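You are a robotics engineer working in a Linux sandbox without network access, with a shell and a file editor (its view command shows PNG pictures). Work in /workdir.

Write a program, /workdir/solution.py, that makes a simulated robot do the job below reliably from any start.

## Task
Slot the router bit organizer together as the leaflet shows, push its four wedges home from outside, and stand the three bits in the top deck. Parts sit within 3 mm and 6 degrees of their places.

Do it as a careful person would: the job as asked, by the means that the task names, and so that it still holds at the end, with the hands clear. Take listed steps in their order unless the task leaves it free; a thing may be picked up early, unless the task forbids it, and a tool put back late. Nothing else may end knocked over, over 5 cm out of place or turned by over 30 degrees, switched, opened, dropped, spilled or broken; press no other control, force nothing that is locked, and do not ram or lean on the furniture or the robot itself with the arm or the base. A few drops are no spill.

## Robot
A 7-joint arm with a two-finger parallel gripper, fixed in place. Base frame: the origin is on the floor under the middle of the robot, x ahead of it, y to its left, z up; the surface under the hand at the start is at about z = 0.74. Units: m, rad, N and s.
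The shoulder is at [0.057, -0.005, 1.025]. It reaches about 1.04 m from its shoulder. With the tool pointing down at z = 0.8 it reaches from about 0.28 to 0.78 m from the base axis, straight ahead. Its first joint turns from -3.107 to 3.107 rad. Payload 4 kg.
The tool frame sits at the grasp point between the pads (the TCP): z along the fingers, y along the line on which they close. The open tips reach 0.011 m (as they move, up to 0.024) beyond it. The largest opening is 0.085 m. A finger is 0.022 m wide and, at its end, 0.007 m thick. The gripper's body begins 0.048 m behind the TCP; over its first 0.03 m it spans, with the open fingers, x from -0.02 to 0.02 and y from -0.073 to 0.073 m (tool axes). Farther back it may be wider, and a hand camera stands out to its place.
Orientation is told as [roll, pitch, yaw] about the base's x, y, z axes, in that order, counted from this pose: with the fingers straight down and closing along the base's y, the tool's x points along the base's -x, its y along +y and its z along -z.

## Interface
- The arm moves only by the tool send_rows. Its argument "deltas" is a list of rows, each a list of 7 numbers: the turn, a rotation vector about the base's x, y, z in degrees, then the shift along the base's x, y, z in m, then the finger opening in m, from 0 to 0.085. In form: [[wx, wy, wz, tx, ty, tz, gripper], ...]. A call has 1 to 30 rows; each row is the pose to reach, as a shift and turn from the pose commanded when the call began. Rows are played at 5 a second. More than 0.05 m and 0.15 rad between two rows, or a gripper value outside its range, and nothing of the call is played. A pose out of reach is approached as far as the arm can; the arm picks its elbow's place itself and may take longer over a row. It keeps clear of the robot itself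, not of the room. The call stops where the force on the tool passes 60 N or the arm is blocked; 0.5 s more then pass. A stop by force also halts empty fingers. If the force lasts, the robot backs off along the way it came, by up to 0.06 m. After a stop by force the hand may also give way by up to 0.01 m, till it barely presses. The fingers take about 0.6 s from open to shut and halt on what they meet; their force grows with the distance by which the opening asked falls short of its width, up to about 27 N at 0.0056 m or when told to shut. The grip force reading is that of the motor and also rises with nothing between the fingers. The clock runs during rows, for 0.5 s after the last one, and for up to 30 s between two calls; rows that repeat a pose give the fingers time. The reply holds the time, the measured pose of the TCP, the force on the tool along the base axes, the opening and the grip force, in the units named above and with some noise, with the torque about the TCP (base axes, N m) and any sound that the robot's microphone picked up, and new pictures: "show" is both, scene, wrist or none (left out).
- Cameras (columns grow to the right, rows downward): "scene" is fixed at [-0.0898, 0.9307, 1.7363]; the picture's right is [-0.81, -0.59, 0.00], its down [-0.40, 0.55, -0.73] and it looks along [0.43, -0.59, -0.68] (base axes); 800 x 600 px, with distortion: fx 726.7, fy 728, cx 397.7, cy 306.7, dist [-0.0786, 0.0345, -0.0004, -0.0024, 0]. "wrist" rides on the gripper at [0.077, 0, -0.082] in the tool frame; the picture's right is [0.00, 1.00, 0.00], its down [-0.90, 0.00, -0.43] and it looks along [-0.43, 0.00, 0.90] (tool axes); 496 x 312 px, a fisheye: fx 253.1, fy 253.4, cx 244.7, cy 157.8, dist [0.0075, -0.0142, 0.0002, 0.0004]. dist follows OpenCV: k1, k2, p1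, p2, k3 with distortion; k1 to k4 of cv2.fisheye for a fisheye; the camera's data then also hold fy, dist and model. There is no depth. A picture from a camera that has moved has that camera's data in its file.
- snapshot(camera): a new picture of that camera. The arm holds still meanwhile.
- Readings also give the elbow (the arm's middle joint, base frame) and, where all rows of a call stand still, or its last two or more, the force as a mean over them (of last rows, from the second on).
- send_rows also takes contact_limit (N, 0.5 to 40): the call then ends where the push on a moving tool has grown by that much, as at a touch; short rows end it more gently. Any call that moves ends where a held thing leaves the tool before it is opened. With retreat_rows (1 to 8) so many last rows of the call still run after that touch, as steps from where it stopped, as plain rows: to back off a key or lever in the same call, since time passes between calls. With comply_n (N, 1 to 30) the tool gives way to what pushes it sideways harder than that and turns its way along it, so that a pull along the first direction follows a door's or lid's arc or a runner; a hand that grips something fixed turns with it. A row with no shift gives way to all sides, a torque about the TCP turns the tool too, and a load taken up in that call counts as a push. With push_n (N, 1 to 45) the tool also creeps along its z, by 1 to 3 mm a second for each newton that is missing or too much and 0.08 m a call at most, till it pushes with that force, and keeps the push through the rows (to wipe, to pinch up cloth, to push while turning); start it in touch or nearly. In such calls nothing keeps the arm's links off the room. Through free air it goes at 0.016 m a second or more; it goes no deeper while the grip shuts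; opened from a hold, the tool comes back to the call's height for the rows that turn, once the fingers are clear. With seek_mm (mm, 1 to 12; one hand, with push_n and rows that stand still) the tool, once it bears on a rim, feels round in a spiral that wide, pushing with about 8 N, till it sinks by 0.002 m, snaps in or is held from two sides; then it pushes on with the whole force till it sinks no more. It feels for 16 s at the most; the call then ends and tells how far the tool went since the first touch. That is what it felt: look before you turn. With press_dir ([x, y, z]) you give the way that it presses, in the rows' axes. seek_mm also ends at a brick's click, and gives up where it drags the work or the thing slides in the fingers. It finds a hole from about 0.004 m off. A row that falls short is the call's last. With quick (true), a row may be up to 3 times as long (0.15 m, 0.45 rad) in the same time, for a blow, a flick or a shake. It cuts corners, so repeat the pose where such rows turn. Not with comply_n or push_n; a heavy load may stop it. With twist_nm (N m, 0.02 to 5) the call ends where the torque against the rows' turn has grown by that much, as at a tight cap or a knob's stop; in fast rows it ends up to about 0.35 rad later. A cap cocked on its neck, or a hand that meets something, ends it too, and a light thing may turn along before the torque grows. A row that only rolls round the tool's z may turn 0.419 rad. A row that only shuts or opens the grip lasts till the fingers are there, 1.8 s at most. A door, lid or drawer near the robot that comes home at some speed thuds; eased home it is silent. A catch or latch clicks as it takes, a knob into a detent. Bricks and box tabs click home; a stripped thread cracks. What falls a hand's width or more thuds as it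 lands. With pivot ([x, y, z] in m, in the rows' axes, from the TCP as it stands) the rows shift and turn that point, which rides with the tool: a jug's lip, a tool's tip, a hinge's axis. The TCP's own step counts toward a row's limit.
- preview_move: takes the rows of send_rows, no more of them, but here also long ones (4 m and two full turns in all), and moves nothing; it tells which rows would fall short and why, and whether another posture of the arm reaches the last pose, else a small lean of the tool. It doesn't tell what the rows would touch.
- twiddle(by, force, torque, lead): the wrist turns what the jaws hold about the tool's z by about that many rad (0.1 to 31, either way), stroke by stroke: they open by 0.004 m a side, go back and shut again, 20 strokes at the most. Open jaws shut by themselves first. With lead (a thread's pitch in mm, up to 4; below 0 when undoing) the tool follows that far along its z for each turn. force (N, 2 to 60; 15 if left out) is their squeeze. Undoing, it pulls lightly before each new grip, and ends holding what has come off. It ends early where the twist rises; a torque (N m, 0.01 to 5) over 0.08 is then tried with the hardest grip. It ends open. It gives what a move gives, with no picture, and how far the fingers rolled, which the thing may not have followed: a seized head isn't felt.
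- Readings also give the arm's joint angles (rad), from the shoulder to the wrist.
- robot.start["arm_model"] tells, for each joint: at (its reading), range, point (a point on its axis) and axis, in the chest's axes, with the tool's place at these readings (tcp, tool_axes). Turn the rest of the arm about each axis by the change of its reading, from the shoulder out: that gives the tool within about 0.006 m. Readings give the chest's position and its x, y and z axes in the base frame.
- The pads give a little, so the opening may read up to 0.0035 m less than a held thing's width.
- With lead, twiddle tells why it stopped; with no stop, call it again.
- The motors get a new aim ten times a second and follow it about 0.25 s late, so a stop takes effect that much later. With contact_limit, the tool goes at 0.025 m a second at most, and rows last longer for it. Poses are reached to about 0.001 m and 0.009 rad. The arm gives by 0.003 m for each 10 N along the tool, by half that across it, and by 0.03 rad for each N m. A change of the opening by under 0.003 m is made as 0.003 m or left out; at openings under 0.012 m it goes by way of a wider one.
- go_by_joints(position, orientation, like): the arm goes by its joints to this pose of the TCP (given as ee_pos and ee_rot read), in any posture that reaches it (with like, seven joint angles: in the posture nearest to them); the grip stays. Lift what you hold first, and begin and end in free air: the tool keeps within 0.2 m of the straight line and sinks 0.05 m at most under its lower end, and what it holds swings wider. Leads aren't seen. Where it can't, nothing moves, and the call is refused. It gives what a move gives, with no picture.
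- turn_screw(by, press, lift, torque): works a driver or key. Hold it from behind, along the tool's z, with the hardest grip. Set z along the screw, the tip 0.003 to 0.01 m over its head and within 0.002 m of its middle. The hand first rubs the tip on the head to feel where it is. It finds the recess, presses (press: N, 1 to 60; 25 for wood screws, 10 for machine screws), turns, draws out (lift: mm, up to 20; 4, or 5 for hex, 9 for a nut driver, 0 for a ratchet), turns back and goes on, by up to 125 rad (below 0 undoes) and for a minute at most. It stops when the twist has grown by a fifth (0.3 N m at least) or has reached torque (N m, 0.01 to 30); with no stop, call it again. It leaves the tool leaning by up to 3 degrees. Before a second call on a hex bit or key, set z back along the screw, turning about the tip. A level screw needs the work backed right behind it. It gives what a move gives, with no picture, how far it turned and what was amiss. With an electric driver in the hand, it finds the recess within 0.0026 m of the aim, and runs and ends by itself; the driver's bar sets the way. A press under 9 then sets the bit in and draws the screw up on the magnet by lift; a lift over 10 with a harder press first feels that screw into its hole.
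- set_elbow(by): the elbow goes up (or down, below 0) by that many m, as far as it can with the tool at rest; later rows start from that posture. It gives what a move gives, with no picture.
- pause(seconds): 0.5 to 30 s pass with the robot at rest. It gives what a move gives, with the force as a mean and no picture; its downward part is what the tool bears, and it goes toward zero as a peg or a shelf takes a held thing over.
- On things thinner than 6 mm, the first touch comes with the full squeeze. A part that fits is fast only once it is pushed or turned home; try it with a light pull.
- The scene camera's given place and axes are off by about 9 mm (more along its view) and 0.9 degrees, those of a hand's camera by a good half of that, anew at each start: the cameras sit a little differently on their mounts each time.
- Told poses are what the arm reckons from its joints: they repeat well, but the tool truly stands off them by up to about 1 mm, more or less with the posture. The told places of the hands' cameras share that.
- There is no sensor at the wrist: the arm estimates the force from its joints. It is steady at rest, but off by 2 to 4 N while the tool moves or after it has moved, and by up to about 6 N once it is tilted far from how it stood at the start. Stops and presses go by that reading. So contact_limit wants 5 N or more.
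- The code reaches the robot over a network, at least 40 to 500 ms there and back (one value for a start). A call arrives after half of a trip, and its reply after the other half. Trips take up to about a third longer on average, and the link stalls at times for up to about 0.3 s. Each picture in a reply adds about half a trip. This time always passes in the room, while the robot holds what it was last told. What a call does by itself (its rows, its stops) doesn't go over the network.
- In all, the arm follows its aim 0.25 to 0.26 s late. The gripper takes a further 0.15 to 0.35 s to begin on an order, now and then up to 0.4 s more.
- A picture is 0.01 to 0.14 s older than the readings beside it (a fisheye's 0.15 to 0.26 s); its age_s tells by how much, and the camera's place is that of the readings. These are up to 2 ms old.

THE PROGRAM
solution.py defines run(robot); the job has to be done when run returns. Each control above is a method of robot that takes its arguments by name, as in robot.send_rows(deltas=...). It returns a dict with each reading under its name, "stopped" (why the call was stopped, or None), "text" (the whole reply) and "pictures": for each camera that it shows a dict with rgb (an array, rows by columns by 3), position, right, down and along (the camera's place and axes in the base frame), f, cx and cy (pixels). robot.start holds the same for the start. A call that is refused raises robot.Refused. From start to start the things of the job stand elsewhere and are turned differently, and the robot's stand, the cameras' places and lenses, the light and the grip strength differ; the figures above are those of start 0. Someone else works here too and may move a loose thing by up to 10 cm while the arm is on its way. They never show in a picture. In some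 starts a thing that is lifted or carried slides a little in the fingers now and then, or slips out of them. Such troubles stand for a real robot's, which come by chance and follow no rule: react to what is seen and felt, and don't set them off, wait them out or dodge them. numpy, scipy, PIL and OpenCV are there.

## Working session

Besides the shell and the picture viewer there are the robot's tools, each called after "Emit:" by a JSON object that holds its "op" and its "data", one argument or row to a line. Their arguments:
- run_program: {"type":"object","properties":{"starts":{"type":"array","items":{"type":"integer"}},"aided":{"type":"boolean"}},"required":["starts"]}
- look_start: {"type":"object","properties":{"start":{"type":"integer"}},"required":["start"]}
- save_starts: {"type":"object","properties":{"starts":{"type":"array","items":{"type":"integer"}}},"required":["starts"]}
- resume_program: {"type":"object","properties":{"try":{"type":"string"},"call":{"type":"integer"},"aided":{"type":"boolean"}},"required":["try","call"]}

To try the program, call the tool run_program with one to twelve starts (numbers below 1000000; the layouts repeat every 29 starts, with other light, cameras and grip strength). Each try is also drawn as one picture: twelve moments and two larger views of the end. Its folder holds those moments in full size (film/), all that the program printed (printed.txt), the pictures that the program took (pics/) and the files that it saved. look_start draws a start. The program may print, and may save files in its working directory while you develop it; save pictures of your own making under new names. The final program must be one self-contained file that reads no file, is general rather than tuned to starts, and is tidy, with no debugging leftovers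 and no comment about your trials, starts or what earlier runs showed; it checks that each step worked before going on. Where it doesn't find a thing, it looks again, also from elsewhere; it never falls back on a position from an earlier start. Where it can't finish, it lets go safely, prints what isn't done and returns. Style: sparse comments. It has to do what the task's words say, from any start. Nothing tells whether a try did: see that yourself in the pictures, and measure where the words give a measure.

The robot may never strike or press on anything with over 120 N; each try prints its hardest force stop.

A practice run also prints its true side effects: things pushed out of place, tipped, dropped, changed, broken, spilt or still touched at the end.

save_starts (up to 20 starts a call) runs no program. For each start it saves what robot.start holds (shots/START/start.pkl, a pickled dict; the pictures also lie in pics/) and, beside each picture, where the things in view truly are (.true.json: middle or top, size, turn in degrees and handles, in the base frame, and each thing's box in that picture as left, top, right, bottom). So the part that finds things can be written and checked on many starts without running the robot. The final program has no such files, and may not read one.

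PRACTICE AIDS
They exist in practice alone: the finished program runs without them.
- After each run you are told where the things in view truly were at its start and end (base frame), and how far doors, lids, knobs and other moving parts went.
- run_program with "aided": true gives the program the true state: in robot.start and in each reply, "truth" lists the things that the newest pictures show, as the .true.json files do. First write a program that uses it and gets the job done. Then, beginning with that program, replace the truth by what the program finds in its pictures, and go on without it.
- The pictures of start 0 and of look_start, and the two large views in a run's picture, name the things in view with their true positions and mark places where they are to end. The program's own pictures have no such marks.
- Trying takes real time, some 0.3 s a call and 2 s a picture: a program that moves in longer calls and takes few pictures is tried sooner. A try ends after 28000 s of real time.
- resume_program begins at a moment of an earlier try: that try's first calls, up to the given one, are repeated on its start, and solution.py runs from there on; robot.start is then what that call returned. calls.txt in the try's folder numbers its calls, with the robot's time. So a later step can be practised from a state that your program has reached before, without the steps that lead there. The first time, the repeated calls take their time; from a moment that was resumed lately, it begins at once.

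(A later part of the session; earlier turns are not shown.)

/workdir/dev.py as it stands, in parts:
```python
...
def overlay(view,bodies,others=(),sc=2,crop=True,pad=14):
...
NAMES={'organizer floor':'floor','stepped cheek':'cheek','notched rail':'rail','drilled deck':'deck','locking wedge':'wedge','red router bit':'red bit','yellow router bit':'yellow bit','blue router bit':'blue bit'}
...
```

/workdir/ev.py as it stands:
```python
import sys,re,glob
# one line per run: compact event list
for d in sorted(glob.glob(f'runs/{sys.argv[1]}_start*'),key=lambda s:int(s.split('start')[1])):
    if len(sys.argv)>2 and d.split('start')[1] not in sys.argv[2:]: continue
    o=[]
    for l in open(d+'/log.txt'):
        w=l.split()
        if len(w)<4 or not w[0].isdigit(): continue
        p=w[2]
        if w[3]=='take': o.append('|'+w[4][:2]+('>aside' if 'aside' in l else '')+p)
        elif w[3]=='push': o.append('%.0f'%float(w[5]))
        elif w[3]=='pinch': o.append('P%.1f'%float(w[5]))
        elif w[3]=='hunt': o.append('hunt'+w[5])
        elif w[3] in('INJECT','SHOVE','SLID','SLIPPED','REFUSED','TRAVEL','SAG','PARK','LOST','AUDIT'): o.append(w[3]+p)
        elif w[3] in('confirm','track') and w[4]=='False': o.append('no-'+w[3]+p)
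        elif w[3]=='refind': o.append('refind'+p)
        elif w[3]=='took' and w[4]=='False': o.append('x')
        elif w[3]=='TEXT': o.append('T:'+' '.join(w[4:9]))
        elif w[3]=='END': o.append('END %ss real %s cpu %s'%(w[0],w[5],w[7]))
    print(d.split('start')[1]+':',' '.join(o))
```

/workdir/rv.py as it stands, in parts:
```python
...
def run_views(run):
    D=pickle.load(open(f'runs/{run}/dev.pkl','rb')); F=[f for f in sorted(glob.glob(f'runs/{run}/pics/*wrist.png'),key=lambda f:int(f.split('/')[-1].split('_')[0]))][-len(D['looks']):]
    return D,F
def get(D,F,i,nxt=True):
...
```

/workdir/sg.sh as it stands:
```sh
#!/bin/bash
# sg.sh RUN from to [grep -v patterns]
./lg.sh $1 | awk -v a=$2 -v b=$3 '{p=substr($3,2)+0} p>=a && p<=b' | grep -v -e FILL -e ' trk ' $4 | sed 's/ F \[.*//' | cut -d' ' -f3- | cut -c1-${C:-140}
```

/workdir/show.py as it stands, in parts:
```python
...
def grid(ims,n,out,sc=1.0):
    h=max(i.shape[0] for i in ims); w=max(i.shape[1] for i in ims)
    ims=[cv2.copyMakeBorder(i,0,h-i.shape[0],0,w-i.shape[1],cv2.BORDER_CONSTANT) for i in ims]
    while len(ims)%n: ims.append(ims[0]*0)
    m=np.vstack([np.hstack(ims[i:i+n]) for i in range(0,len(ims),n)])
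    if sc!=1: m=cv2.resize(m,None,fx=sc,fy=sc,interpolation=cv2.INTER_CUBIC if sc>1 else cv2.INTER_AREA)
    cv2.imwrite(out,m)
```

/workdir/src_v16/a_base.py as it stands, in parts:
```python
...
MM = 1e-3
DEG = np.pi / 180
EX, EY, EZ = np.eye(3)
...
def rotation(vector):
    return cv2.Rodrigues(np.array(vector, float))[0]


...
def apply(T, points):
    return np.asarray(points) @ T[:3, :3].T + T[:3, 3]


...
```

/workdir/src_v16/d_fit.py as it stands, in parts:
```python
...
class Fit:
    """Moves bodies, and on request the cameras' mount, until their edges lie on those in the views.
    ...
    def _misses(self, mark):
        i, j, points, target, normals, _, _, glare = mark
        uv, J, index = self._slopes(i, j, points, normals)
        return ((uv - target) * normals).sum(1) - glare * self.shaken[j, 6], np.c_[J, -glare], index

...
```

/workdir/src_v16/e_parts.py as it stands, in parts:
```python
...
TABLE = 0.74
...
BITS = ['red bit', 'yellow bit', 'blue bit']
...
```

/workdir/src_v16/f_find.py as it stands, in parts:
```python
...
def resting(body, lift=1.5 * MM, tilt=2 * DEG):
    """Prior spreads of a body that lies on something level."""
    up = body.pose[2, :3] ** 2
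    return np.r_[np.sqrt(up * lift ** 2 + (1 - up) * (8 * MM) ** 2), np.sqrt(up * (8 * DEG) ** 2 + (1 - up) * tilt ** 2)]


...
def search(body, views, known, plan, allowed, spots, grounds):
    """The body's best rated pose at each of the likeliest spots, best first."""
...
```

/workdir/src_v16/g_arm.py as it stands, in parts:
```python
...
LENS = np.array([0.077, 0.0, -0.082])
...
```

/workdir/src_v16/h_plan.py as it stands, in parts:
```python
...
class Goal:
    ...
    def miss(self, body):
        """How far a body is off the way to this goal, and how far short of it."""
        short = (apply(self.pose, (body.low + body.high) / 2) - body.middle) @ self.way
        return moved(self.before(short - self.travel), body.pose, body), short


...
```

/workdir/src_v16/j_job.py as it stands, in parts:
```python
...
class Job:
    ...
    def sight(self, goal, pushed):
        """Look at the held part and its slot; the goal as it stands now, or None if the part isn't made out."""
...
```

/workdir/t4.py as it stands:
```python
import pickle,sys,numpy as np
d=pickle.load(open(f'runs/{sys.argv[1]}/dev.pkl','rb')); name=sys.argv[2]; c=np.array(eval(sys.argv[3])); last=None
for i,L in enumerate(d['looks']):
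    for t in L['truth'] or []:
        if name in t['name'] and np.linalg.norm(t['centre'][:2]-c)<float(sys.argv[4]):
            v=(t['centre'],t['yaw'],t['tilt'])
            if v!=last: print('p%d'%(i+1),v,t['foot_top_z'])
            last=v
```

```bash
cd /workdir; cat src/f_find.py src/f_hunt.py
```

```text
# ---------------------------------------------------------------- finding things by colour

# Redness, yellowness and brightness, as log ratios to the green bench top.
PALE = (0.08, 0.48), (-0.25, 0.5), (0.08, 9)
BROWN = (0.27, 0.68), (0.1, 0.65), (-9, 0.55)
COLOURS = {
    'bench': ((-0.15, 0.09), (-0.1, 0.1), (-0.8, 9)),
    'floor': PALE, 'deck': PALE, 'rack': BROWN, 'block': BROWN,
    'leaflet': ((0.08, 0.6), (-0.25, 0.6), (-0.6, 9)),
    'rail': ((0.48, 1.0), (0.06, 0.65), (-9, 9)),
    'wedge': ((0.22, 0.7), (-0.11, 0.28), (-9, 0.1)),
    'red bit': ((0.55, 9), (-0.4, 0.1), (-9, 9)),
    'yellow bit': ((0.1, 0.7), (0.55, 9), (-9, 9)),
    'blue bit': ((-9, 0.12), (-9, -0.3), (-9, 9)),
}
QUARTER = np.pi / 2
UPRIGHT, UPSIDE_DOWN = np.eye(4), turn(EX, np.pi)
ON_SIDES = [turn(EX, QUARTER), turn(EX, -QUARTER)]
RESTS = {'deck': [UPRIGHT, ON_SIDES[0]], 'rail': [UPRIGHT, ON_SIDES[0], UPSIDE_DOWN],
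         'wedge': [UPRIGHT, *ON_SIDES, UPSIDE_DOWN, turn(EY, QUARTER), turn(EY, 209 * DEG)],
         'red bit': [UPRIGHT, ON_SIDES[0], UPSIDE_DOWN], 'yellow bit': [UPRIGHT, ON_SIDES[0]],
         'blue bit': [UPRIGHT, ON_SIDES[0]]}


def bench_colour(view):
    """The colour of the green bench top in this picture, if enough of it shows."""
    red, green, blue = np.moveaxis(view.smooth, -1, 0)
    likely = (green > red) & (green > blue) & (green * green > 1.14 * red * blue) & (green > 50)
    return np.median(view.smooth[likely], 0) if likely.mean() > 0.04 else None


def tints(view, bench):
    red, green, blue = np.moveaxis(np.log((view.smooth + 4) / (bench + 4)), -1, 0)
    return red - green, green - blue, green


def membership(view, kind):
    """How well each pixel has the kind's colour; an overexposed one may be redder or yellower than it shows."""
    slack = np.moveaxis((view.smooth > 248) * [0.15, 0.3, 0], -1, 0)
    grades = [np.minimum(value + more - low, high - value)
              for value, more, (low, high) in zip(view.tints, slack, COLOURS[kind])]
    return (0.5 + np.min(grades, 0) / 0.08).clip(0, 1).astype(np.float32)


def silhouette(view, body):
    if view.sights is None:
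        rows, columns = view.rgb.shape[:2]
        view.sights = view.rays(np.stack(np.meshgrid(np.arange(columns), np.arange(rows)), -1)) @ view.pose[:3, :3]
    camera = view.pose
    middle = apply(inverse(camera), body.middle)
    distance = np.linalg.norm(middle)
    mask = view.sights @ middle > np.sqrt(max(distance ** 2 - body.radius ** 2, 0))
    mask[mask] = body.hides(apply(camera, view.sights[mask] * (distance + body.radius)), camera[:3, 3])
    return mask


def grown(mask, pixels):
    return cv2.dilate(mask.astype(np.uint8), cv2.getStructuringElement(cv2.MORPH_ELLIPSE, (2 * pixels + 1,) * 2)) > 0


def evidence(view, kind, known):
    """How well each pixel has the kind's colour; NaN where the hand or a known body is seen."""
    image = membership(view, kind)
    hidden = np.zeros(image.shape, bool)
    for body in [*view.covers, *known]:
        key = id(body.solids[0]), body.pose.tobytes(), view.mount.tobytes()
        if key not in view.masks:
            view.masks[key] = ndimage.binary_fill_holes(silhouette(view, body))
        hidden |= view.masks[key]
    image[grown(hidden, 2)] = np.nan
    return image


def painted(body):
    """The portion that has the kind's colour."""
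    return Body(body.kind, body.solids[1:], body.pose) if body.kind in BITS else body


def overlap(body, views, images):
    """Intersection over union of the body's silhouettes with the coloured areas there."""
    both = either = 0.0
    for view, image in zip(views, images):
        mask = silhouette(view, painted(body))
        if mask.any():
            inside = image[mask]
            around = image[grown(mask, int(np.clip(np.sqrt(mask.sum()) / 3, 3, 9))) & ~mask]
            both += np.nansum(inside)
            either += np.isfinite(inside).sum() + np.nansum(around)
    return (both + 7) / (either + 10)


class Plan:
    """A grid over part of the bench, onto which the views are laid at chosen heights."""

    def __init__(self, low, high, cell):
        self.cell = cell
        self.xy = np.stack(np.meshgrid(np.arange(low[0], high[0], cell), np.arange(low[1], high[1], cell)), -1)

    def cropped(self, area, *maps):
        """The plan, an area and more maps on it, cut down to that area with a border."""
        window = ndimage.find_objects(grown(area, 25).astype(int))[0]
        xy = self.xy[window]
        return Plan(xy[0, 0], xy[-1, -1] + self.cell / 2, self.cell), area[window], *(m[window] for m in maps)

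    def mosaic(self, views, images, z):
        points = np.dstack([self.xy, np.full(self.xy.shape[:2], z)])
        total, count = np.zeros((2, *self.xy.shape[:2]), np.float32)
        for view, image in zip(views, images):
            uv = view.project(points)
            value = np.where(view.within(uv), view.sample(uv, image), np.nan)
            total += np.nan_to_num(value)
            count += np.isfinite(value)
        return total / (count + 0.2)

    def stencil(self, xy, reach):
        """Positive on a cross-section, negative on a band around it."""
        size = int(reach / self.cell) + 6
        mask = np.zeros((2 * size + 1,) * 2, np.uint8)
        cells = np.round(xy / self.cell).astype(int) + size
        mask[cells[:, 1], cells[:, 0]] = 1
        mask = ndimage.binary_fill_holes(cv2.morphologyEx(mask, cv2.MORPH_CLOSE, np.ones((5, 5), np.uint8)))
        band = grown(mask, 4) & ~grown(mask, 1)
        return (mask / mask.sum() - 0.7 * band / band.sum()).astype(np.float32)

    def guesses(self, body, views, images, ground, allowed):
        """Likely poses of a body that rests on the ground as it is turned now, with their scores."""
        cloud = painted(body).cloud
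        if body.kind == 'leaflet':
            cloud = cloud[cloud[:, 1] < -0.04] * [1, 1, 0]
        seat = -np.r_[(cloud.min(0) + cloud.max(0))[:2] / 2, body.cloud[:, 2].min()]
        cloud = cloud + seat
        cloud[:, :2] *= 1 - self.cell / 2 / cloud.max(0)[:2]
        low, high = cloud[:, 2].min(), cloud[:, 2].max()
        levels = [high] if high - low < 0.015 else low + (high - low) * np.array([0.15, 0.5, 0.85])
        reach = np.linalg.norm(cloud[:, :2], axis=1).max()
        layers = [(self.mosaic(views, images, ground + z), self.stencil(cloud[np.abs(cloud[:, 2] - z) < 0.005, :2], reach))
                  for z in levels]
        yaws = np.linspace(0, 360, 2 * int(np.clip(reach / self.cell * 1.5, 6, 45)), endpoint=False)
        scores = np.zeros((len(yaws), *allowed.shape), np.float32)
        for k, yaw in enumerate(yaws):
            for mosaic, stencil in layers:
                spin = cv2.getRotationMatrix2D((len(stencil) // 2,) * 2, -yaw, 1)
                scores[k] += cv2.filter2D(mosaic, -1, cv2.warpAffine(stencil, spin, stencil.shape),
                                          borderType=cv2.BORDER_CONSTANT) * allowed / len(layers)
        best = scores.max(0)
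        peaks = np.argwhere((best == ndimage.maximum_filter(best, int(min(reach, 0.03) / self.cell) * 2 + 1)) & (best > 0.15))
        return [(best[i, j], flat(*self.xy[i, j], ground, yaws[scores[:, i, j].argmax()] * DEG), shift(*seat) @ body.pose)
                for i, j in peaks]


def resting(body, lift=1.5 * MM, tilt=2 * DEG):
    """Prior spreads of a body that lies on something level."""
    up = body.pose[2, :3] ** 2
    return np.r_[np.sqrt(up * lift ** 2 + (1 - up) * (8 * MM) ** 2), np.sqrt(up * (8 * DEG) ** 2 + (1 - up) * tilt ** 2)]


def rate(body, views, images, known, reaches=(6, 4, 2.5, 1.5)):
    """Fit the body where it is guessed and tell how well edges and colours bear it out; upright is likelier."""
    fit = Fit([body], [resting(body)], views, known, reaches=reaches)
    share = fit.matched.sum() / (fit.sighted.sum() + 4 + 0.05 * fit.sighted.max())
    return share * overlap(body, views, images) * (1 if body.pose[2, 2] > 0.9 else 0.9)


def search(body, views, known, plan, allowed, spots, grounds):
    """The body's best rated pose at each of the likeliest spots, best first."""
    masked = [other for other in known if len(grounds) == 1 or other.kind in (body.kind, 'leaflet')]
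    images = [evidence(view, body.kind, masked) for view in views]
    guesses = [guess for rest in RESTS.get(body.kind, [UPRIGHT]) for ground in grounds
               for guess in plan.guesses(body.at(rest), views, images, ground, allowed)]
    guesses.sort(key=lambda guess: -guess[0])
    found = []
    while guesses and len(found) < spots:
        top, centre, _ = guesses[0]
        here = [np.linalg.norm((place - centre)[:2, 3]) < 0.022 for _, place, _ in guesses]
        trials = [body.at(place @ turn(EZ, yaw) @ rest) for score, place, rest in itertools.compress(guesses, here)
                  if score > 0.55 * top for yaw in headings(body.at(rest))]
        found.append(best_of(trials, views, images, known))
        guesses = [guess for guess, near in zip(guesses, here) if not near]
    return sorted(found, key=lambda pair: -pair[0])


def headings(body):
    """The turns that a coloured patch doesn't tell apart."""
    upright = abs(body.pose[2, 2]) > 0.9
    if body.kind in BITS:
        return [0] if upright else np.arange(8) * np.pi / 4
    return [0] if body.kind in ('floor', 'deck', 'block') else [0, np.pi]


def best_of(trials, views, images, known):
    """The best rated trial; a doubtful one is jogged, as its edges may have caught on the wrong ones."""
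    ground, best = trials[0].cloud[:, 2].min(), (0, trials[0])
    for attempt in range(4):
        score, body = max(((rate(trial, views, images, known), trial) for trial in trials), key=lambda pair: pair[0])
        if score < best[0] + 0.02:
            break
        best = score, body
        if not 0.15 < score < 0.66:
            break
        axes = body.pose[:3, np.abs(body.pose[2, :3]).argsort()[:2]].T
        step, drop = min(6 * MM, body.radius / 7), min(0, ground - body.cloud[:, 2].min())
        trials = [body.at(shift(*(size * step * axis)[:2], drop) @ body.pose) for axis in axes for size in (-2, -1, 1, 2)]
    return best


def bench_area(green):
    labels, _ = ndimage.label(ndimage.binary_opening(green, iterations=2))
    sizes = np.bincount(labels.ravel())
    cells = np.argwhere(green & (labels > 0) & (sizes[labels] > 0.1 * sizes[1:].max()))[:, ::-1]
    return cv2.fillConvexPoly(np.zeros(green.shape, np.uint8), cv2.convexHull(cells.astype(np.int32)), 1) > 0


def level_spin(body):
    """Turn a bit about its own axis so that its x is level."""
    if body.kind in BITS:
        up = body.pose[2, :3]
        angle = np.arctan2(-up[0], up[1]) if abs(up[2]) < 0.9 else -heading(body.pose) * np.sign(up[2])
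        body.pose = body.pose @ turn(EZ, angle)


def lookalikes(body):
    """The poses that a body may have been taken for from afar."""
    turns = [turn(EX, k * QUARTER) @ T for T in HALF_TURNS for k in range(4)][1:]
    jogs = [shift(x * MM, y * MM) for x, y in ((-3, 0), (3, 0), (0, -5), (0, 5))]
    pitches = [turn(EY, angle * DEG) for angle in (-29, -18, 18, 29) if body.pose[2, 2] < 0.5]
    turns = {'wedge': turns + pitches, 'rail': turns[:3], 'cheek': jogs, 'deck': []}.get(body.kind, [UPSIDE_DOWN])
    if body.kind in BITS and abs(body.pose[2, 2]) < 0.7:
        turns += [turn(body.pose[2, :3], angle * DEG) for angle in (-14, -9, -4.5, 4.5, 9, 14)]
    pivot = pose((painted(body).low + painted(body).high) / 2)
    others = [body.at(body.pose @ pivot @ T @ inverse(pivot)) for T in turns]
    return [shift(z=body.cloud[:, 2].min() - other.cloud[:, 2].min()) @ other.pose for other in others]


# ---------------------------------------------------------------- finding a fallen part, however it lies

class EdgeMap:
    """A view's edge pixels, each as its ray and the plane through the camera that holds the edge."""

    def __init__(self, view):
        self.view, self.eye = view, view.pose[:3, 3]
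        slopes = np.stack([cv2.Sobel(cv2.GaussianBlur(view.smooth, (0, 0), 0.7), -1, *d) for d in ((1, 0), (0, 1))])
        channel = (slopes ** 2).sum(0).argmax(-1)
        slopes = np.take_along_axis(slopes, channel[None, ..., None], -1)[..., 0]
        edges = cv2.Canny(*slopes.astype(np.int16), 16, 30, L2gradient=True) > 0
        edges &= ~grown(silhouette(view, view.covers[0]), 4)
        edges[0, 0] = True
        uv = np.argwhere(edges)[:, ::-1].astype(float)
        self.rays = view.rays(uv)
        self.planes = unit(np.cross(self.rays, view.rays(uv + unit(slopes[::-1, edges].T) * [1, -1])))
        gaps, nearest = ndimage.distance_transform_edt(~edges, return_indices=True)
        self.gaps, self.nearest = gaps.astype(np.float32), (np.cumsum(edges).reshape(edges.shape) - 1)[tuple(nearest)]

    def meet(self, points):
        """For each point, whether it's in the picture, how close an edge passes, and that edge's plane."""
        uv = self.view.project(points)
        inside = self.view.within(uv)
        columns, rows = np.moveaxis(np.round(uv * inside[..., None]).astype(int), -1, 0)
        planes = self.planes[self.nearest[rows, columns]]
        miss = ((points - self.eye) * planes).sum(-1)
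        return inside, inside * (self.gaps[rows, columns] < 2) * np.exp(-(miss / (1.2 * MM)) ** 2), planes


def edges_in_space(views, known, around, radius):
    """Points and directions of the edges on which the views agree, apart from those of known bodies."""
    maps, found = [EdgeMap(view) for view in views], [np.zeros((0, 6))]
    heights = TABLE + np.arange(-1.5, 150, 1.5) * MM
    for own in maps:
        steep = own.rays[:, 2] < -0.5
        rays, planes = own.rays[steep][::2], own.planes[steep][::2]
        points = own.eye + rays[:, None] * ((heights - own.eye[2]) / rays[:, 2:])[..., None]
        near = np.linalg.norm(points[:, 20, :2] - around[:2], axis=1) < radius
        points, planes = points[near], planes[near]
        sighted, votes = np.zeros((2, *points.shape[:2]))
        moments = np.zeros((*points.shape, 3)) + planes[:, None, :, None] * planes[:, None, None, :]
        for other in maps:
            if other is not own and len(points):
                inside, weight, normal = other.meet(points)
                sighted, votes = sighted + inside, votes + weight
                moments += weight[..., None, None] * normal[..., :, None] * normal[..., None, :]
        likely = votes > 1.1
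        values, vectors = np.linalg.eigh(moments[likely])
        scores, directions = np.zeros(votes.shape), np.zeros(points.shape)
        scores[likely] = (votes[likely] - 25 * values[:, 0]) / np.sqrt(sighted[likely]) * (values[:, 1] > 0.03)
        directions[likely] = vectors[..., 0]
        best = np.arange(len(points)), scores.argmax(1)
        found.append(np.c_[points[best], directions[best]][scores[best] > 0.7])
    found = np.vstack(found)
    found = found[np.unique(np.round(found[:, :3] / (3 * MM)), axis=0, return_index=True)[1]]
    strange = cKDTree(np.vstack([body.cloud for body in known])).query(found[:, :3])[0] > 5 * MM
    found = found[strange & (found[:, 2] > TABLE + 6 * MM)]
    if len(found) < 8:
        return np.zeros((2, 0, 3))
    _, near = cKDTree(found[:, :3]).query(found[:, :3], 8)
    steps = found[near, :3] - found[:, None, :3]
    inline = ((np.abs((found[near, 3:] * found[:, None, 3:]).sum(-1)) > 0.95) & (np.linalg.norm(steps, axis=-1) < 0.01)
              & (np.linalg.norm(np.cross(steps, found[:, None, 3:]), axis=-1) < 2 * MM))
    found = found[inline.sum(1) > 2]
    return found[:, :3], found[:, 3:]


def along(point, direction):
    """A frame at the point with its z along the direction."""
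    x = unit(np.cross(direction, np.eye(3)[np.abs(direction).argmin()]))
    return pose(point, np.c_[x, np.cross(direction, x), direction])


def settle(T, model, tree, points, directions):
    """Draw a pose onto the edges in space; how many of them it then explains, and the pose."""
    for reach in (7, 6, 4, 3, 2.5, 2):
        local = apply(inverse(T), points)
        distance, k = tree.query(local, distance_upper_bound=(reach + 1) * MM)
        near = np.isfinite(distance)
        near[near] = np.abs((directions[near] @ T[:3, :3] * model.tangents[k[near]]).sum(1)) > 0.9
        local, k = local[near], k[near]
        across = np.eye(3) - model.tangents[k, :, None] * model.tangents[k, None, :]
        J = np.concatenate([across, np.cross(local[:, None], across)], -1).reshape(-1, 6)
        miss = (across @ (local - model.points[k])[..., None]).ravel()
        T = T @ twist(np.linalg.solve(J.T @ J + np.diag([0.5] * 3 + [5e-4] * 3), J.T @ miss))
    return len(set(k)), T


def hunt(body, views, known, around, radius):
    """The pose of a flat part that best explains the strange edges in the views, with its rating."""
    points, directions = edges_in_space(views, known, around, radius)
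    model, dice, cell = body.solids[0], np.random.default_rng(0), 4 * MM
    tree, size = cKDTree(model.points), int(2 * body.radius / cell) + 3
    holds = np.array([turn(EZ, angle) @ inverse(along(point, sign * tangent)) for angle in np.arange(48) * np.pi / 24
                      for point, tangent in zip(model.points[::2], model.tangents[::2]) for sign in (1, -1)])
    probes = model.points[dice.permutation(len(model.points))[:70]]

    def cells(xyz):
        return (np.round(xyz / cell).astype(int).clip(-size, size) + size) @ (2 * size + 1) ** np.arange(3)

    probed = cells(probes @ holds[:, :3, :3].transpose(0, 2, 1) + holds[:, None, :3, 3])
    blur = (CORNERS - 0.5) * cell
    trials = []
    for seed in dice.permutation(len(points))[:250]:
        frame = along(points[seed], directions[seed])
        grid = np.zeros((2 * size + 1) ** 3, np.uint8)
        grid[cells(apply(inverse(frame), points)[:, None] + blur)] = 1
        trials.append(settle(frame @ holds[grid[probed].sum(1).argmax()], model, tree, points, directions))
    rivals = []
    for _, T in sorted(trials, key=lambda pair: -pair[0]):
        trial = body.at(T)
        if len(rivals) < 12 and trial.cloud[:, 2].min() > TABLE - 4 * MM and all(moved(T, r.pose, body) > 0.005 for r in rivals):
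            rivals.append(trial)
    fits = [Fit([trial], [np.repeat([3 * MM, 3 * DEG], 3)], views, known, reaches=(4, 2.5, 1.5)) for trial in rivals]
    return max([(0, body)] + [(fit.mean(fit.clarity, 100), fit.bodies[0]) for fit in fits], key=lambda pair: pair[0])
```

```bash
cd /workdir; cat > q2.py <<'E'
from rv import *
D,F=run_views('018_start63'); ims=[]
for i in (95,):
    v0,a,b,c,d=get(D,F,i); v1,*_=get(D,F,i+1); v1.mount=v0.mount
    body=[x for x in b if x.kind=='rail'][0]; known=[x for x in a+b+c if x is not body]
    f=Fit([body],[resting(body,.7*MM,DEG)],[v0,v1],known,reaches=(6,4,2.5,1.5))
    print(f.weakest,f.clarity,f.sighted)
    m=f.marks[1]; miss=f._misses(m)[0]; k=np.abs(m[4][:,1])>.7
    print(np.c_[m[2][k]*1e3,miss[k],m[6][k]].round(1))
    ims=[overlay(v1,[body],known,sc=4)]
    print([t for t in D['looks'][i]['truth'] if 'rail' in t['name']],body.middle)
grid(ims,1,'v/a.jpg')
E
python q2.py
```

```text
[[0.8127 0.0077]] [[0.778  0.4482]] [[259. 128.]]
[[100.   -4.5   0.    0.1   0. ]
 [100.   -1.5   0.    0.1   0. ]
 [100.    1.5   0.    0.1   0. ]
 [100.    4.5   0.    0.1   0. ]
 [100.   -4.5  35.    0.    0. ]
 [100.   -1.5  35.   -0.    0. ]
 [100.    1.5  35.    0.    0. ]
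 [100.    4.5  35.    0.    0. ]]
[{'name': 'notched rail', 'centre': [0.444, 0.372, 0.772], 'size': [0.2, 0.012, 0.035], 'yaw': 90.0, 'tilt': 0, 'foot_top_z': [0.754, 0.789]}] [0.4451 0.3702 0.7725]
```

```bash
cd /workdir; python ev.py 018 60 | cut -c1-900; python t4.py 018_start60 wedge "[0.507,0.418]" 0.05; python rv.py 018_start60 "[86,87,88,89,90,91]" 3 1.1
```

```text
60: |chp9 1 |chp18 0 |rap27 -1 |dep36 1 |dep45 0 |wep54 12 P29.5 |wep62 INJECTp66 T:heard: thud SLIPPEDp66 refindp69 |we>asidep69 |wep74 12 P29.5 |wep82 INJECTp86 SLIPPEDp86 refindp101 |wep101 12 P29.5 refindp124 refindp127 |we>asidep127 no-confirmp128 refindp143 x refindp146 |we>asidep146 no-confirmp147 refindp150 x refindp165 refindp168 |we>asidep168 no-confirmp169 refindp184 x refindp187 |we>asidep187 no-confirmp188 refindp203 x refindp206 |we>asidep206 no-confirmp207 refindp222 x refindp225 |we>asidep225 no-confirmp226 refindp241 x END 1479s real 2067 cpu 486
p87 ([0.507, 0.418, 0.757], -91.0, 158) [0.74, 0.775]
```

View /workdir/v/a.jpg

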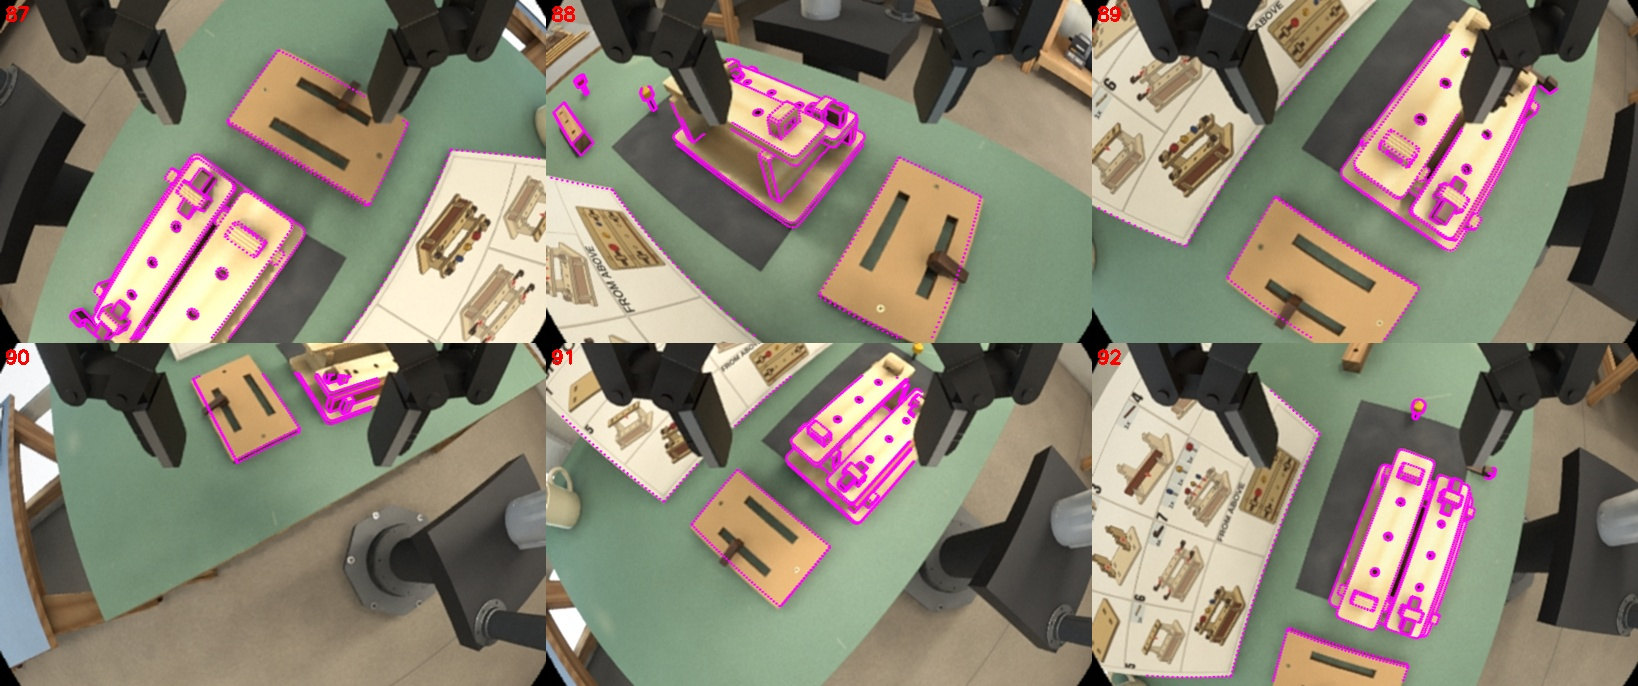

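```bash
cd /workdir; ./sg.sh 018_start60 86 170 "-e track -e confirm" | grep -e refind -e conf -e take | head -30; cat hb.py | head -40; cat src/c_camera.py; sed -n 1,60p src/b_shapes.py
```

```text
p101 refind wedge True [641. -263. 763.] [-0.02 0.01 1.]
p101 take wedge [377. 3. 751.] cost 1.6 lean 5 open 30/24 seat [15.1 0. 28.2] -> top wedge of the right cheek
p102 conf s [0.72 0.83 0.84 0.]
p103 conf s [0.68 0.63 0.88 0.]
p104 conf s [0.57 0.38 0.88 0.]
p124 refind wedge False [641. -263. 763.] [-0.02 0.01 1.]
p127 refind wedge True [618. -3. 859.] [-1. -0.06 -0.05]
p127 take wedge [618. -3. 859.] cost 12.6 lean 5 open 30/24 seat [-5.4 0. 10.] -> aside
p128 conf s [0.15 0. 0.01 9.]
p143 refind wedge False [618. -3. 859.] [-1. -0.06 -0.05]
p146 refind wedge True [618. -2. 860.] [-0.99 -0.1 -0.05]
p146 take wedge [618. -2. 860.] cost 12.7 lean 6 open 30/24 seat [-5.4 0. 10.] -> aside
p147 conf s [0.11 0. 0.02 9.]
p150 refind wedge True [421. 56. 748.] [-0.07 -0.14 0.99]
p165 refind wedge False [421. 56. 748.] [-0.07 -0.14 0.99]
p168 refind wedge True [618. -3. 859.] [-1. -0.05 -0.04]
p168 take wedge [618. -3. 859.] cost 12.6 lean 4 open 30/24 seat [-5.4 0. 10.] -> aside
p169 conf s [0.15 0. 0.02 9.]
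from rv import *
def episodes(runs):
    """each hold: kind, first seat, [(idx, true offset in tool mm)]"""
    for r in runs:
        D,F=run_views(r); L=D['looks']; ep=None
        for i,l in enumerate(L):
            if not l['held']:
                if ep: yield ep
                ep=None; continue
            if ep is None: ep=dict(run=r,kind=l['held'][0],seat=np.array(l['held'][1]),D=D,F=F,looks=[])
            b=part(ep['kind'],l['hand']@ep['seat']); n=L[min(i+1,len(L)-1)]; e=b.at(l['hand']@np.array((n['held'] or l['held'])[1]))
            ts=sorted([t for t in l['truth'] if NAMES.get(t['name'])==b.kind and np.linalg.norm(t['centre']-b.middle)<.04],key=lambda t:np.linalg.norm(t['centre']-b.middle))
            ep['looks'].append((i,(ts[0]['centre']-b.middle)@l['hand'][:3,:3]*1e3 if ts else np.full(3,np.nan),(e.middle-b.middle)@l['hand'][:3,:3]*1e3))
        if ep: yield ep
RUNS=lambda pat:[r[5:] for r in sorted(glob.glob(f'runs/{pat}_start*'))]
if __name__=='__main__':
    for ep in episodes(RUNS(sys.argv[1])):
        t=np.array([l[1] for l in ep['looks']]); e=np.array([l[2] for l in ep['looks']]); t=t-t[0]
        if np.nanmax(np.abs(t))>2.2 or np.abs(e).max()>1.4: print(ep['run'][4:],ep['kind'],'p%d'%(ep['looks'][0][0]+1),'true',' '.join('%.0f,%.0f'%(a[0],a[2]) for a in t[1:]),'| est',' '.join('%.0f,%.0f'%(a[0],a[2]) for a in e[1:]))


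# ---------------------------------------------------------------- pictures

class View:
    """One picture with its camera; `mount` is the shared correction of the camera's told pose."""

    def __init__(self, picture, mount):
        self.rgb = np.asarray(picture['rgb'])
        u, _, vt = np.linalg.svd(np.array([picture[k] for k in ('right', 'down', 'along')], float).T)
        self.told = pose(picture['position'], u @ vt)
        self.focal = np.array([picture['f'], picture.get('fy', picture['f'])], float)
        self.centre = np.array([picture['cx'], picture['cy']], float)
        self.dist = np.r_[picture.get('dist', []), np.zeros(5)][:5]
        self.fisheye = picture.get('model') == 'fisheye'
        self.mount = mount
        self.hand = None
        self.covers = []
        self.tints = self.sights = None
        self.masks = {}
        self.smooth = cv2.GaussianBlur(self.rgb.astype(np.float32), (0, 0), 0.6)

    @property
    def pose(self):
        return self.told @ twist(self.mount)

    def pixels(self, q):
        """Pixels of points given in the camera's frame."""
        k = self.dist
        if self.fisheye:
            r = np.hypot(q[..., 0], q[..., 1]) + 1e-12
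            t = np.arctan2(r, q[..., 2])
            t2 = np.minimum(t * t, 2.0)
            m = q[..., :2] * (t * (1 + t2 * (k[0] + t2 * (k[1] + t2 * (k[2] + t2 * k[3])))) / r)[..., None]
        else:
            x, y = np.moveaxis(q[..., :2] / np.maximum(q[..., 2:], 1e-3), -1, 0).clip(-1.5, 1.5)
            r2 = x * x + y * y
            d = 1 + r2 * (k[0] + r2 * (k[1] + r2 * k[4]))
            m = np.stack([x * d + 2 * k[2] * x * y + k[3] * (r2 + 2 * x * x),
                          y * d + k[2] * (r2 + 2 * y * y) + 2 * k[3] * x * y], -1)
        return m * self.focal + self.centre

    def project(self, points):
        return self.pixels(apply(inverse(self.pose), points))

    def rays(self, uv):
        def lift(m):
            if not self.fisheye:
                return unit(np.concatenate([m, np.ones_like(m[..., :1])], -1))
            t = np.linalg.norm(m, axis=-1, keepdims=True)
            return np.concatenate([unit(m) * np.sin(t), np.cos(t)], -1)

        uv = np.asarray(uv, float)
        m = (uv - self.centre) / self.focal
        for _ in range(5):
            m = m + (uv - self.pixels(lift(m))) / self.focal
        return lift(m) @ self.pose[:3, :3].T

    def on_level(self, uv, z):
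        eye, d = self.pose[:3, 3], self.rays(uv)
        return eye + d * ((z - eye[2]) / np.minimum(d[..., 2:], -1e-3))

    def within(self, uv, margin=3):
        size = np.array(self.rgb.shape[1::-1])
        inside = ((uv >= margin) & (uv < size - 1 - margin)).all(-1)
        return inside & (np.linalg.norm((uv - self.centre) / self.focal, axis=-1) < 1.0)

    def sample(self, uv, image=None):
        image = self.smooth if image is None else image
        grid = uv.reshape(len(uv), -1, 2).astype(np.float32)
        values = cv2.remap(image, grid, None, cv2.INTER_LINEAR, borderMode=cv2.BORDER_REPLICATE)
        return values.reshape(uv.shape[:-1] + image.shape[2:])


# ---------------------------------------------------------------- shapes

def rectangle(x, y, width, height, radius=0.0):
    """Counter-clockwise outline."""
    points = []
    for k, (sx, sy) in enumerate([(1, 1), (-1, 1), (-1, -1), (1, -1)]):
        cx, cy = x + sx * (width / 2 - radius), y + sy * (height / 2 - radius)
        for a in (np.linspace(0, 90, 5) if radius else [0]):
            points.append((cx + radius * np.cos((90 * k + a) * DEG), cy + radius * np.sin((90 * k + a) * DEG)))
    return points


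def circle(x, y, radius):
    return [(x + radius * np.cos(a), y + radius * np.sin(a)) for a in np.arange(12) * 30 * DEG]


class Prism:
    """An outline with holes (mm) in two of a part's axes, extruded along the third."""
    CELL = 0.25 * MM

    def __init__(self, outline, holes, axes, low, high, spacing=3.0):
        self.axes = list(axes)
        rings = [np.array(outline, float) * MM] + [np.array(h, float)[::-1] * MM for h in holes]
        self.low = np.r_[rings[0].min(0), low * MM]
        self.high = np.r_[rings[0].max(0), high * MM]
        size = ((self.high - self.low)[:2] / self.CELL).astype(int) + 2
        self.solid = np.zeros(size[::-1], np.uint8)
        for k, ring in enumerate(rings):
            corners = np.round((ring - self.low[:2]) / self.CELL * 16).astype(np.int32)
            cv2.fillPoly(self.solid, [corners], int(k == 0), shift=4)
        self.solid = cv2.erode(self.solid, np.ones((3, 3), np.uint8), borderValue=0).astype(bool)
        back = np.argsort(self.axes)
        self.points, self.tangents, self.normals, self.others = (
            np.array(column)[:, back] for column in zip(*self._edges(rings, spacing * MM)))
        self.corners = np.array(list(itertools.product(*zip(self.low, self.high))))[:, back]
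        u, v, w = (np.linspace(a, b, int((b - a) / spacing / 1.4 / MM) + 2) for a, b in zip(self.low, self.high))
        faces = np.stack(np.meshgrid(u, v, w[[0, -1]]), -1).reshape(-1, 3)
        rim = np.vstack(rings + [p[:2] for p in self.points[:, self.axes] if p[2] == self.low[2]])
        self.cloud = np.vstack([faces[self._inside(faces)], *(np.c_[rim, np.full(len(rim), z)] for z in w)])[:, back]

    def _edges(self, rings, spacing):
        def along(length):
            n = max(1, int(round(length / spacing)))
            margin = min(0.5, 1.5 * MM / length)
            return np.linspace(margin, 1 - margin, n) if n > 1 else [0.5]

        low, high = self.low[2], self.high[2]
        for ring in rings:
            steps = np.roll(ring, -1, 0) - ring
            outward = np.c_[unit(steps)[:, ::-1] * [1, -1], np.zeros(len(ring))]
            for k, step in enumerate(steps):
                for t in along(np.linalg.norm(step)):
                    for level, face in ((low, -EZ), (high, EZ)):
                        yield np.r_[ring[k] + t * step, level], np.r_[unit(step), 0], face, outward[k]
                if outward[k] @ outward[k - 1] < 0.75:
                    for t in along(high - low):
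                        yield np.r_[ring[k], low + t * (high - low)], EZ, outward[k], outward[k - 1]
```

```bash
cd /workdir; cat src/a_base.py | sed -n 1,75p; cat ed.py; cat > sm.py <<'E'
# episodes: small parts looked for after a slip
from rv import *
import re
def eps(pat):
    for d in sorted(glob.glob(f'runs/{pat}_start*')):
        try: lines=open(d+'/log.txt').read().split('\n')
        except: continue
        kind=None
        for l in lines:
            m=re.search(r'take (.*?) \[',l)
            if m: kind=m[1]
            m=re.search(r'p(\d+) +SLIPPED',l)
            if m and (kind=='wedge' or kind in BITS): yield d[5:],int(m[1]),kind
def setup(run,p,kind):
    D,F=run_views(run); L=D['looks']
    if not L[p]['truth']: return None
    vs=[get(D,F,i,False)[0] for i in range(p,p+3)]
    for v in vs: v.mount=vs[0].mount
    _,a,b,c,_=get(D,F,p+2,False)
    known=a+b+c
    ts=[t for i in range(p,p+3) for t in L[i]['truth'] if NAMES.get(t['name'])==kind and all(np.linalg.norm(t['centre']-k.middle)>.012 for k in known if k.kind==kind)]
    h=L[p+1]['hand']; sight=h[:3,:3]@rotation(-EY*19*DEG)@EZ; eye=apply(h,LENS); around=eye+sight*(TABLE-eye[2])/sight[2]
    return vs,known,(ts[-1] if ts else None),around
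if __name__=='__main__':
    for run,p,kind in eps(sys.argv[1]):
        s=setup(run,p,kind)
        if s: print(run,p,kind,s[2] and (s[2]['centre'],s[2]['tilt'],s[2]['foot_top_z']),s[3].round(2))
E
python sm.py '01[4-8]'
```

```text
import itertools

import cv2
import numpy as np
from scipy import ndimage
from scipy.spatial import cKDTree

MM = 1e-3
DEG = np.pi / 180
EX, EY, EZ = np.eye(3)
CORNERS = np.array(list(itertools.product((0, 1), repeat=3)))


# ---------------------------------------------------------------- poses

def rotation(vector):
    return cv2.Rodrigues(np.array(vector, float))[0]


def rotvec(matrix):
    return cv2.Rodrigues(np.ascontiguousarray(matrix[:3, :3]))[0].ravel()


def pose(position=(0, 0, 0), matrix=None):
    T = np.eye(4)
    T[:3, 3] = position
    if matrix is not None:
        T[:3, :3] = matrix
    return T


def turn(axis, angle):
    return pose(matrix=rotation(np.asarray(axis) * angle))


def shift(x=0.0, y=0.0, z=0.0):
    return pose((x, y, z))


def flat(x, y, z, yaw):
    return pose((x, y, z), rotation(EZ * yaw))


def inverse(T):
    return np.linalg.inv(T)


def apply(T, points):
    return np.asarray(points) @ T[:3, :3].T + T[:3, 3]


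def twist(six):
    return pose(six[:3], rotation(six[3:6]))


def untwist(T):
    return np.r_[T[:3, 3], rotvec(T)]


def heading(T):
    return np.arctan2(T[1, 0], T[0, 0])


def wrap(angle):
    return (angle + np.pi) % (2 * np.pi) - np.pi


def unit(v):
    return v / (np.linalg.norm(v, axis=-1, keepdims=True) + 1e-12)


def apart(A, B):
    """Distance and angle between two poses."""
    six = untwist(inverse(A) @ B)
    return np.linalg.norm(six[:3]), np.linalg.norm(six[3:])
def sub(f,a,b):
    f='/workdir/src/'+f.split('/')[-1]; s=open(f).read(); assert s.count(a)==1,(f,s.count(a),a); open(f,'w').write(s.replace(a,b))
def method(f,name,new):
    """replace a method/function (by name) with new text"""
    import re
    f='/workdir/src/'+f.split('/')[-1]; L=open(f).read().split('\n')
    i=[k for k,l in enumerate(L) if re.match(r'\s*(def|class) '+name+r'[(:]',l)]; assert len(i)==1,(name,i); i=i[0]
    ind=len(L[i])-len(L[i].lstrip()); j=i+1
    while j<len(L) and (not L[j].strip() or len(L[j])-len(L[j].lstrip())>ind): j+=1
    while not L[j-1].strip(): j-=1
    if new is None:
        while j<len(L) and not L[j].strip(): j+=1
        L[i:j]=[]
    else: L[i:j]=new.strip('\n').split('\n')
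    open(f,'w').write('\n'.join(L))
014_start12 119 blue bit ([0.684, 0.081, 0.748], 92, [0.737, 0.759]) [0.61 0.08 0.74]
014_start14 68 wedge ([0.552, 0.338, 0.75], 0, [0.74, 0.76]) [0.52 0.35 0.74]
014_start14 85 wedge ([0.741, 0.212, 0.75], 0, [0.74, 0.76]) [0.61 0.17 0.74]
014_start14 130 red bit ([0.764, 0.276, 0.762], 0, [0.74, 0.784]) [0.6  0.21 0.74]
014_start15 165 blue bit ([0.58, 0.071, 0.748], 90, [0.738, 0.757]) [0.57 0.07 0.74]
014_start17 97 wedge ([0.132, 0.538, 0.746], 90, [0.74, 0.752]) [0.19 0.54 0.74]
014_start17 152 yellow bit ([0.469, 0.534, 0.75], 90, [0.737, 0.762]) [0.44 0.43 0.74]
014_start17 219 yellow bit ([0.354, 0.544, 0.845], 90, [0.832, 0.858]) [0.35 0.5  0.74]
014_start5 118 yellow bit ([0.467, -0.15, 0.765], 0, [0.74, 0.79]) [ 0.47 -0.15  0.74]
015_start17 118 blue bit ([0.585, 0.316, 0.748], 90, [0.737, 0.759]) [0.57 0.23 0.74]
015_start17 135 blue bit ([0.606, 0.395, 0.748], 90, [0.737, 0.759]) [0.53 0.3  0.74]
015_start17 174 yellow bit ([0.804, 0.396, 0.75], 90, [0.737, 0.762]) [0.57 0.25 0.74]
015_start19 101 wedge ([0.51, 0.32, 0.747], 151, [0.727, 0.766]) [0.48 0.37 0.74]
015_start23 126 yellow bit ([0.695, 0.445, 0.75], 90, [0.738, 0.761]) [0.52 0.34 0.74]
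017_start30 94 wedge ([0.603, 0.008, 0.75], 0, [0.74, 0.76]) [0.6  0.06 0.74]
017_start30 101 wedge ([0.505, 0.258, 0.746], 90, [0.74, 0.752]) [0.51 0.28 0.74]
017_start39 127 blue bit ([0.545, 0.539, 0.748], 90, [0.738, 0.757]) [0.45 0.4  0.74]
017_start39 144 blue bit ([0.563, 0.301, 0.748], 90, [0.737, 0.759]) [0.52 0.31 0.74]
017_start44 66 wedge ([0.811, 0.086, 0.747], 151, [0.727, 0.766]) [0.61 0.12 0.74]
018_start59 116 wedge ([0.262, 0.521, 0.748], 90, [0.742, 0.754]) [0.23 0.48 0.74]
018_start59 135 wedge ([-0.007, 0.534, 0.75], 0, [0.74, 0.76]) [0.01 0.54 0.74]
018_start59 179 blue bit ([0.69, 0.136, 0.766], 0, [0.74, 0.792]) [0.61 0.12 0.74]
018_start60 66 wedge ([0.518, 0.035, 0.748], 90, [0.742, 0.754]) [0.48 0.03 0.74]
018_start60 86 wedge ([0.507, 0.418, 0.757], 158, [0.74, 0.775]) [0.5  0.27 0.74]
018_start61 58 wedge ([0.506, -0.274, 0.746], 90, [0.74, 0.752]) [ 0.59 -0.14  0.74]
018_start61 77 wedge ([0.454, -0.368, 0.746], 90, [0.74, 0.752]) [ 0.44 -0.42  0.74]
018_start61 110 wedge ([0.641, 0.117, 0.746], 90, [0.74, 0.752]) [0.61 0.11 0.74]
018_start61 135 wedge ([0.629, 0.166, 0.746], 90, [0.74, 0.752]) [0.56 0.25 0.74]
018_start62 106 wedge ([0.303, 0.296, 0.747], 82, [0.74, 0.754]) [0.21 0.35 0.74]
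018_start65 109 wedge ([0.545, 0.316, 0.75], 0, [0.74, 0.76]) [0.42 0.43 0.74]
018_start65 133 blue bit ([0.279, 0.548, 0.834], 0, [0.808, 0.86]) [0.27 0.52 0.74]
```

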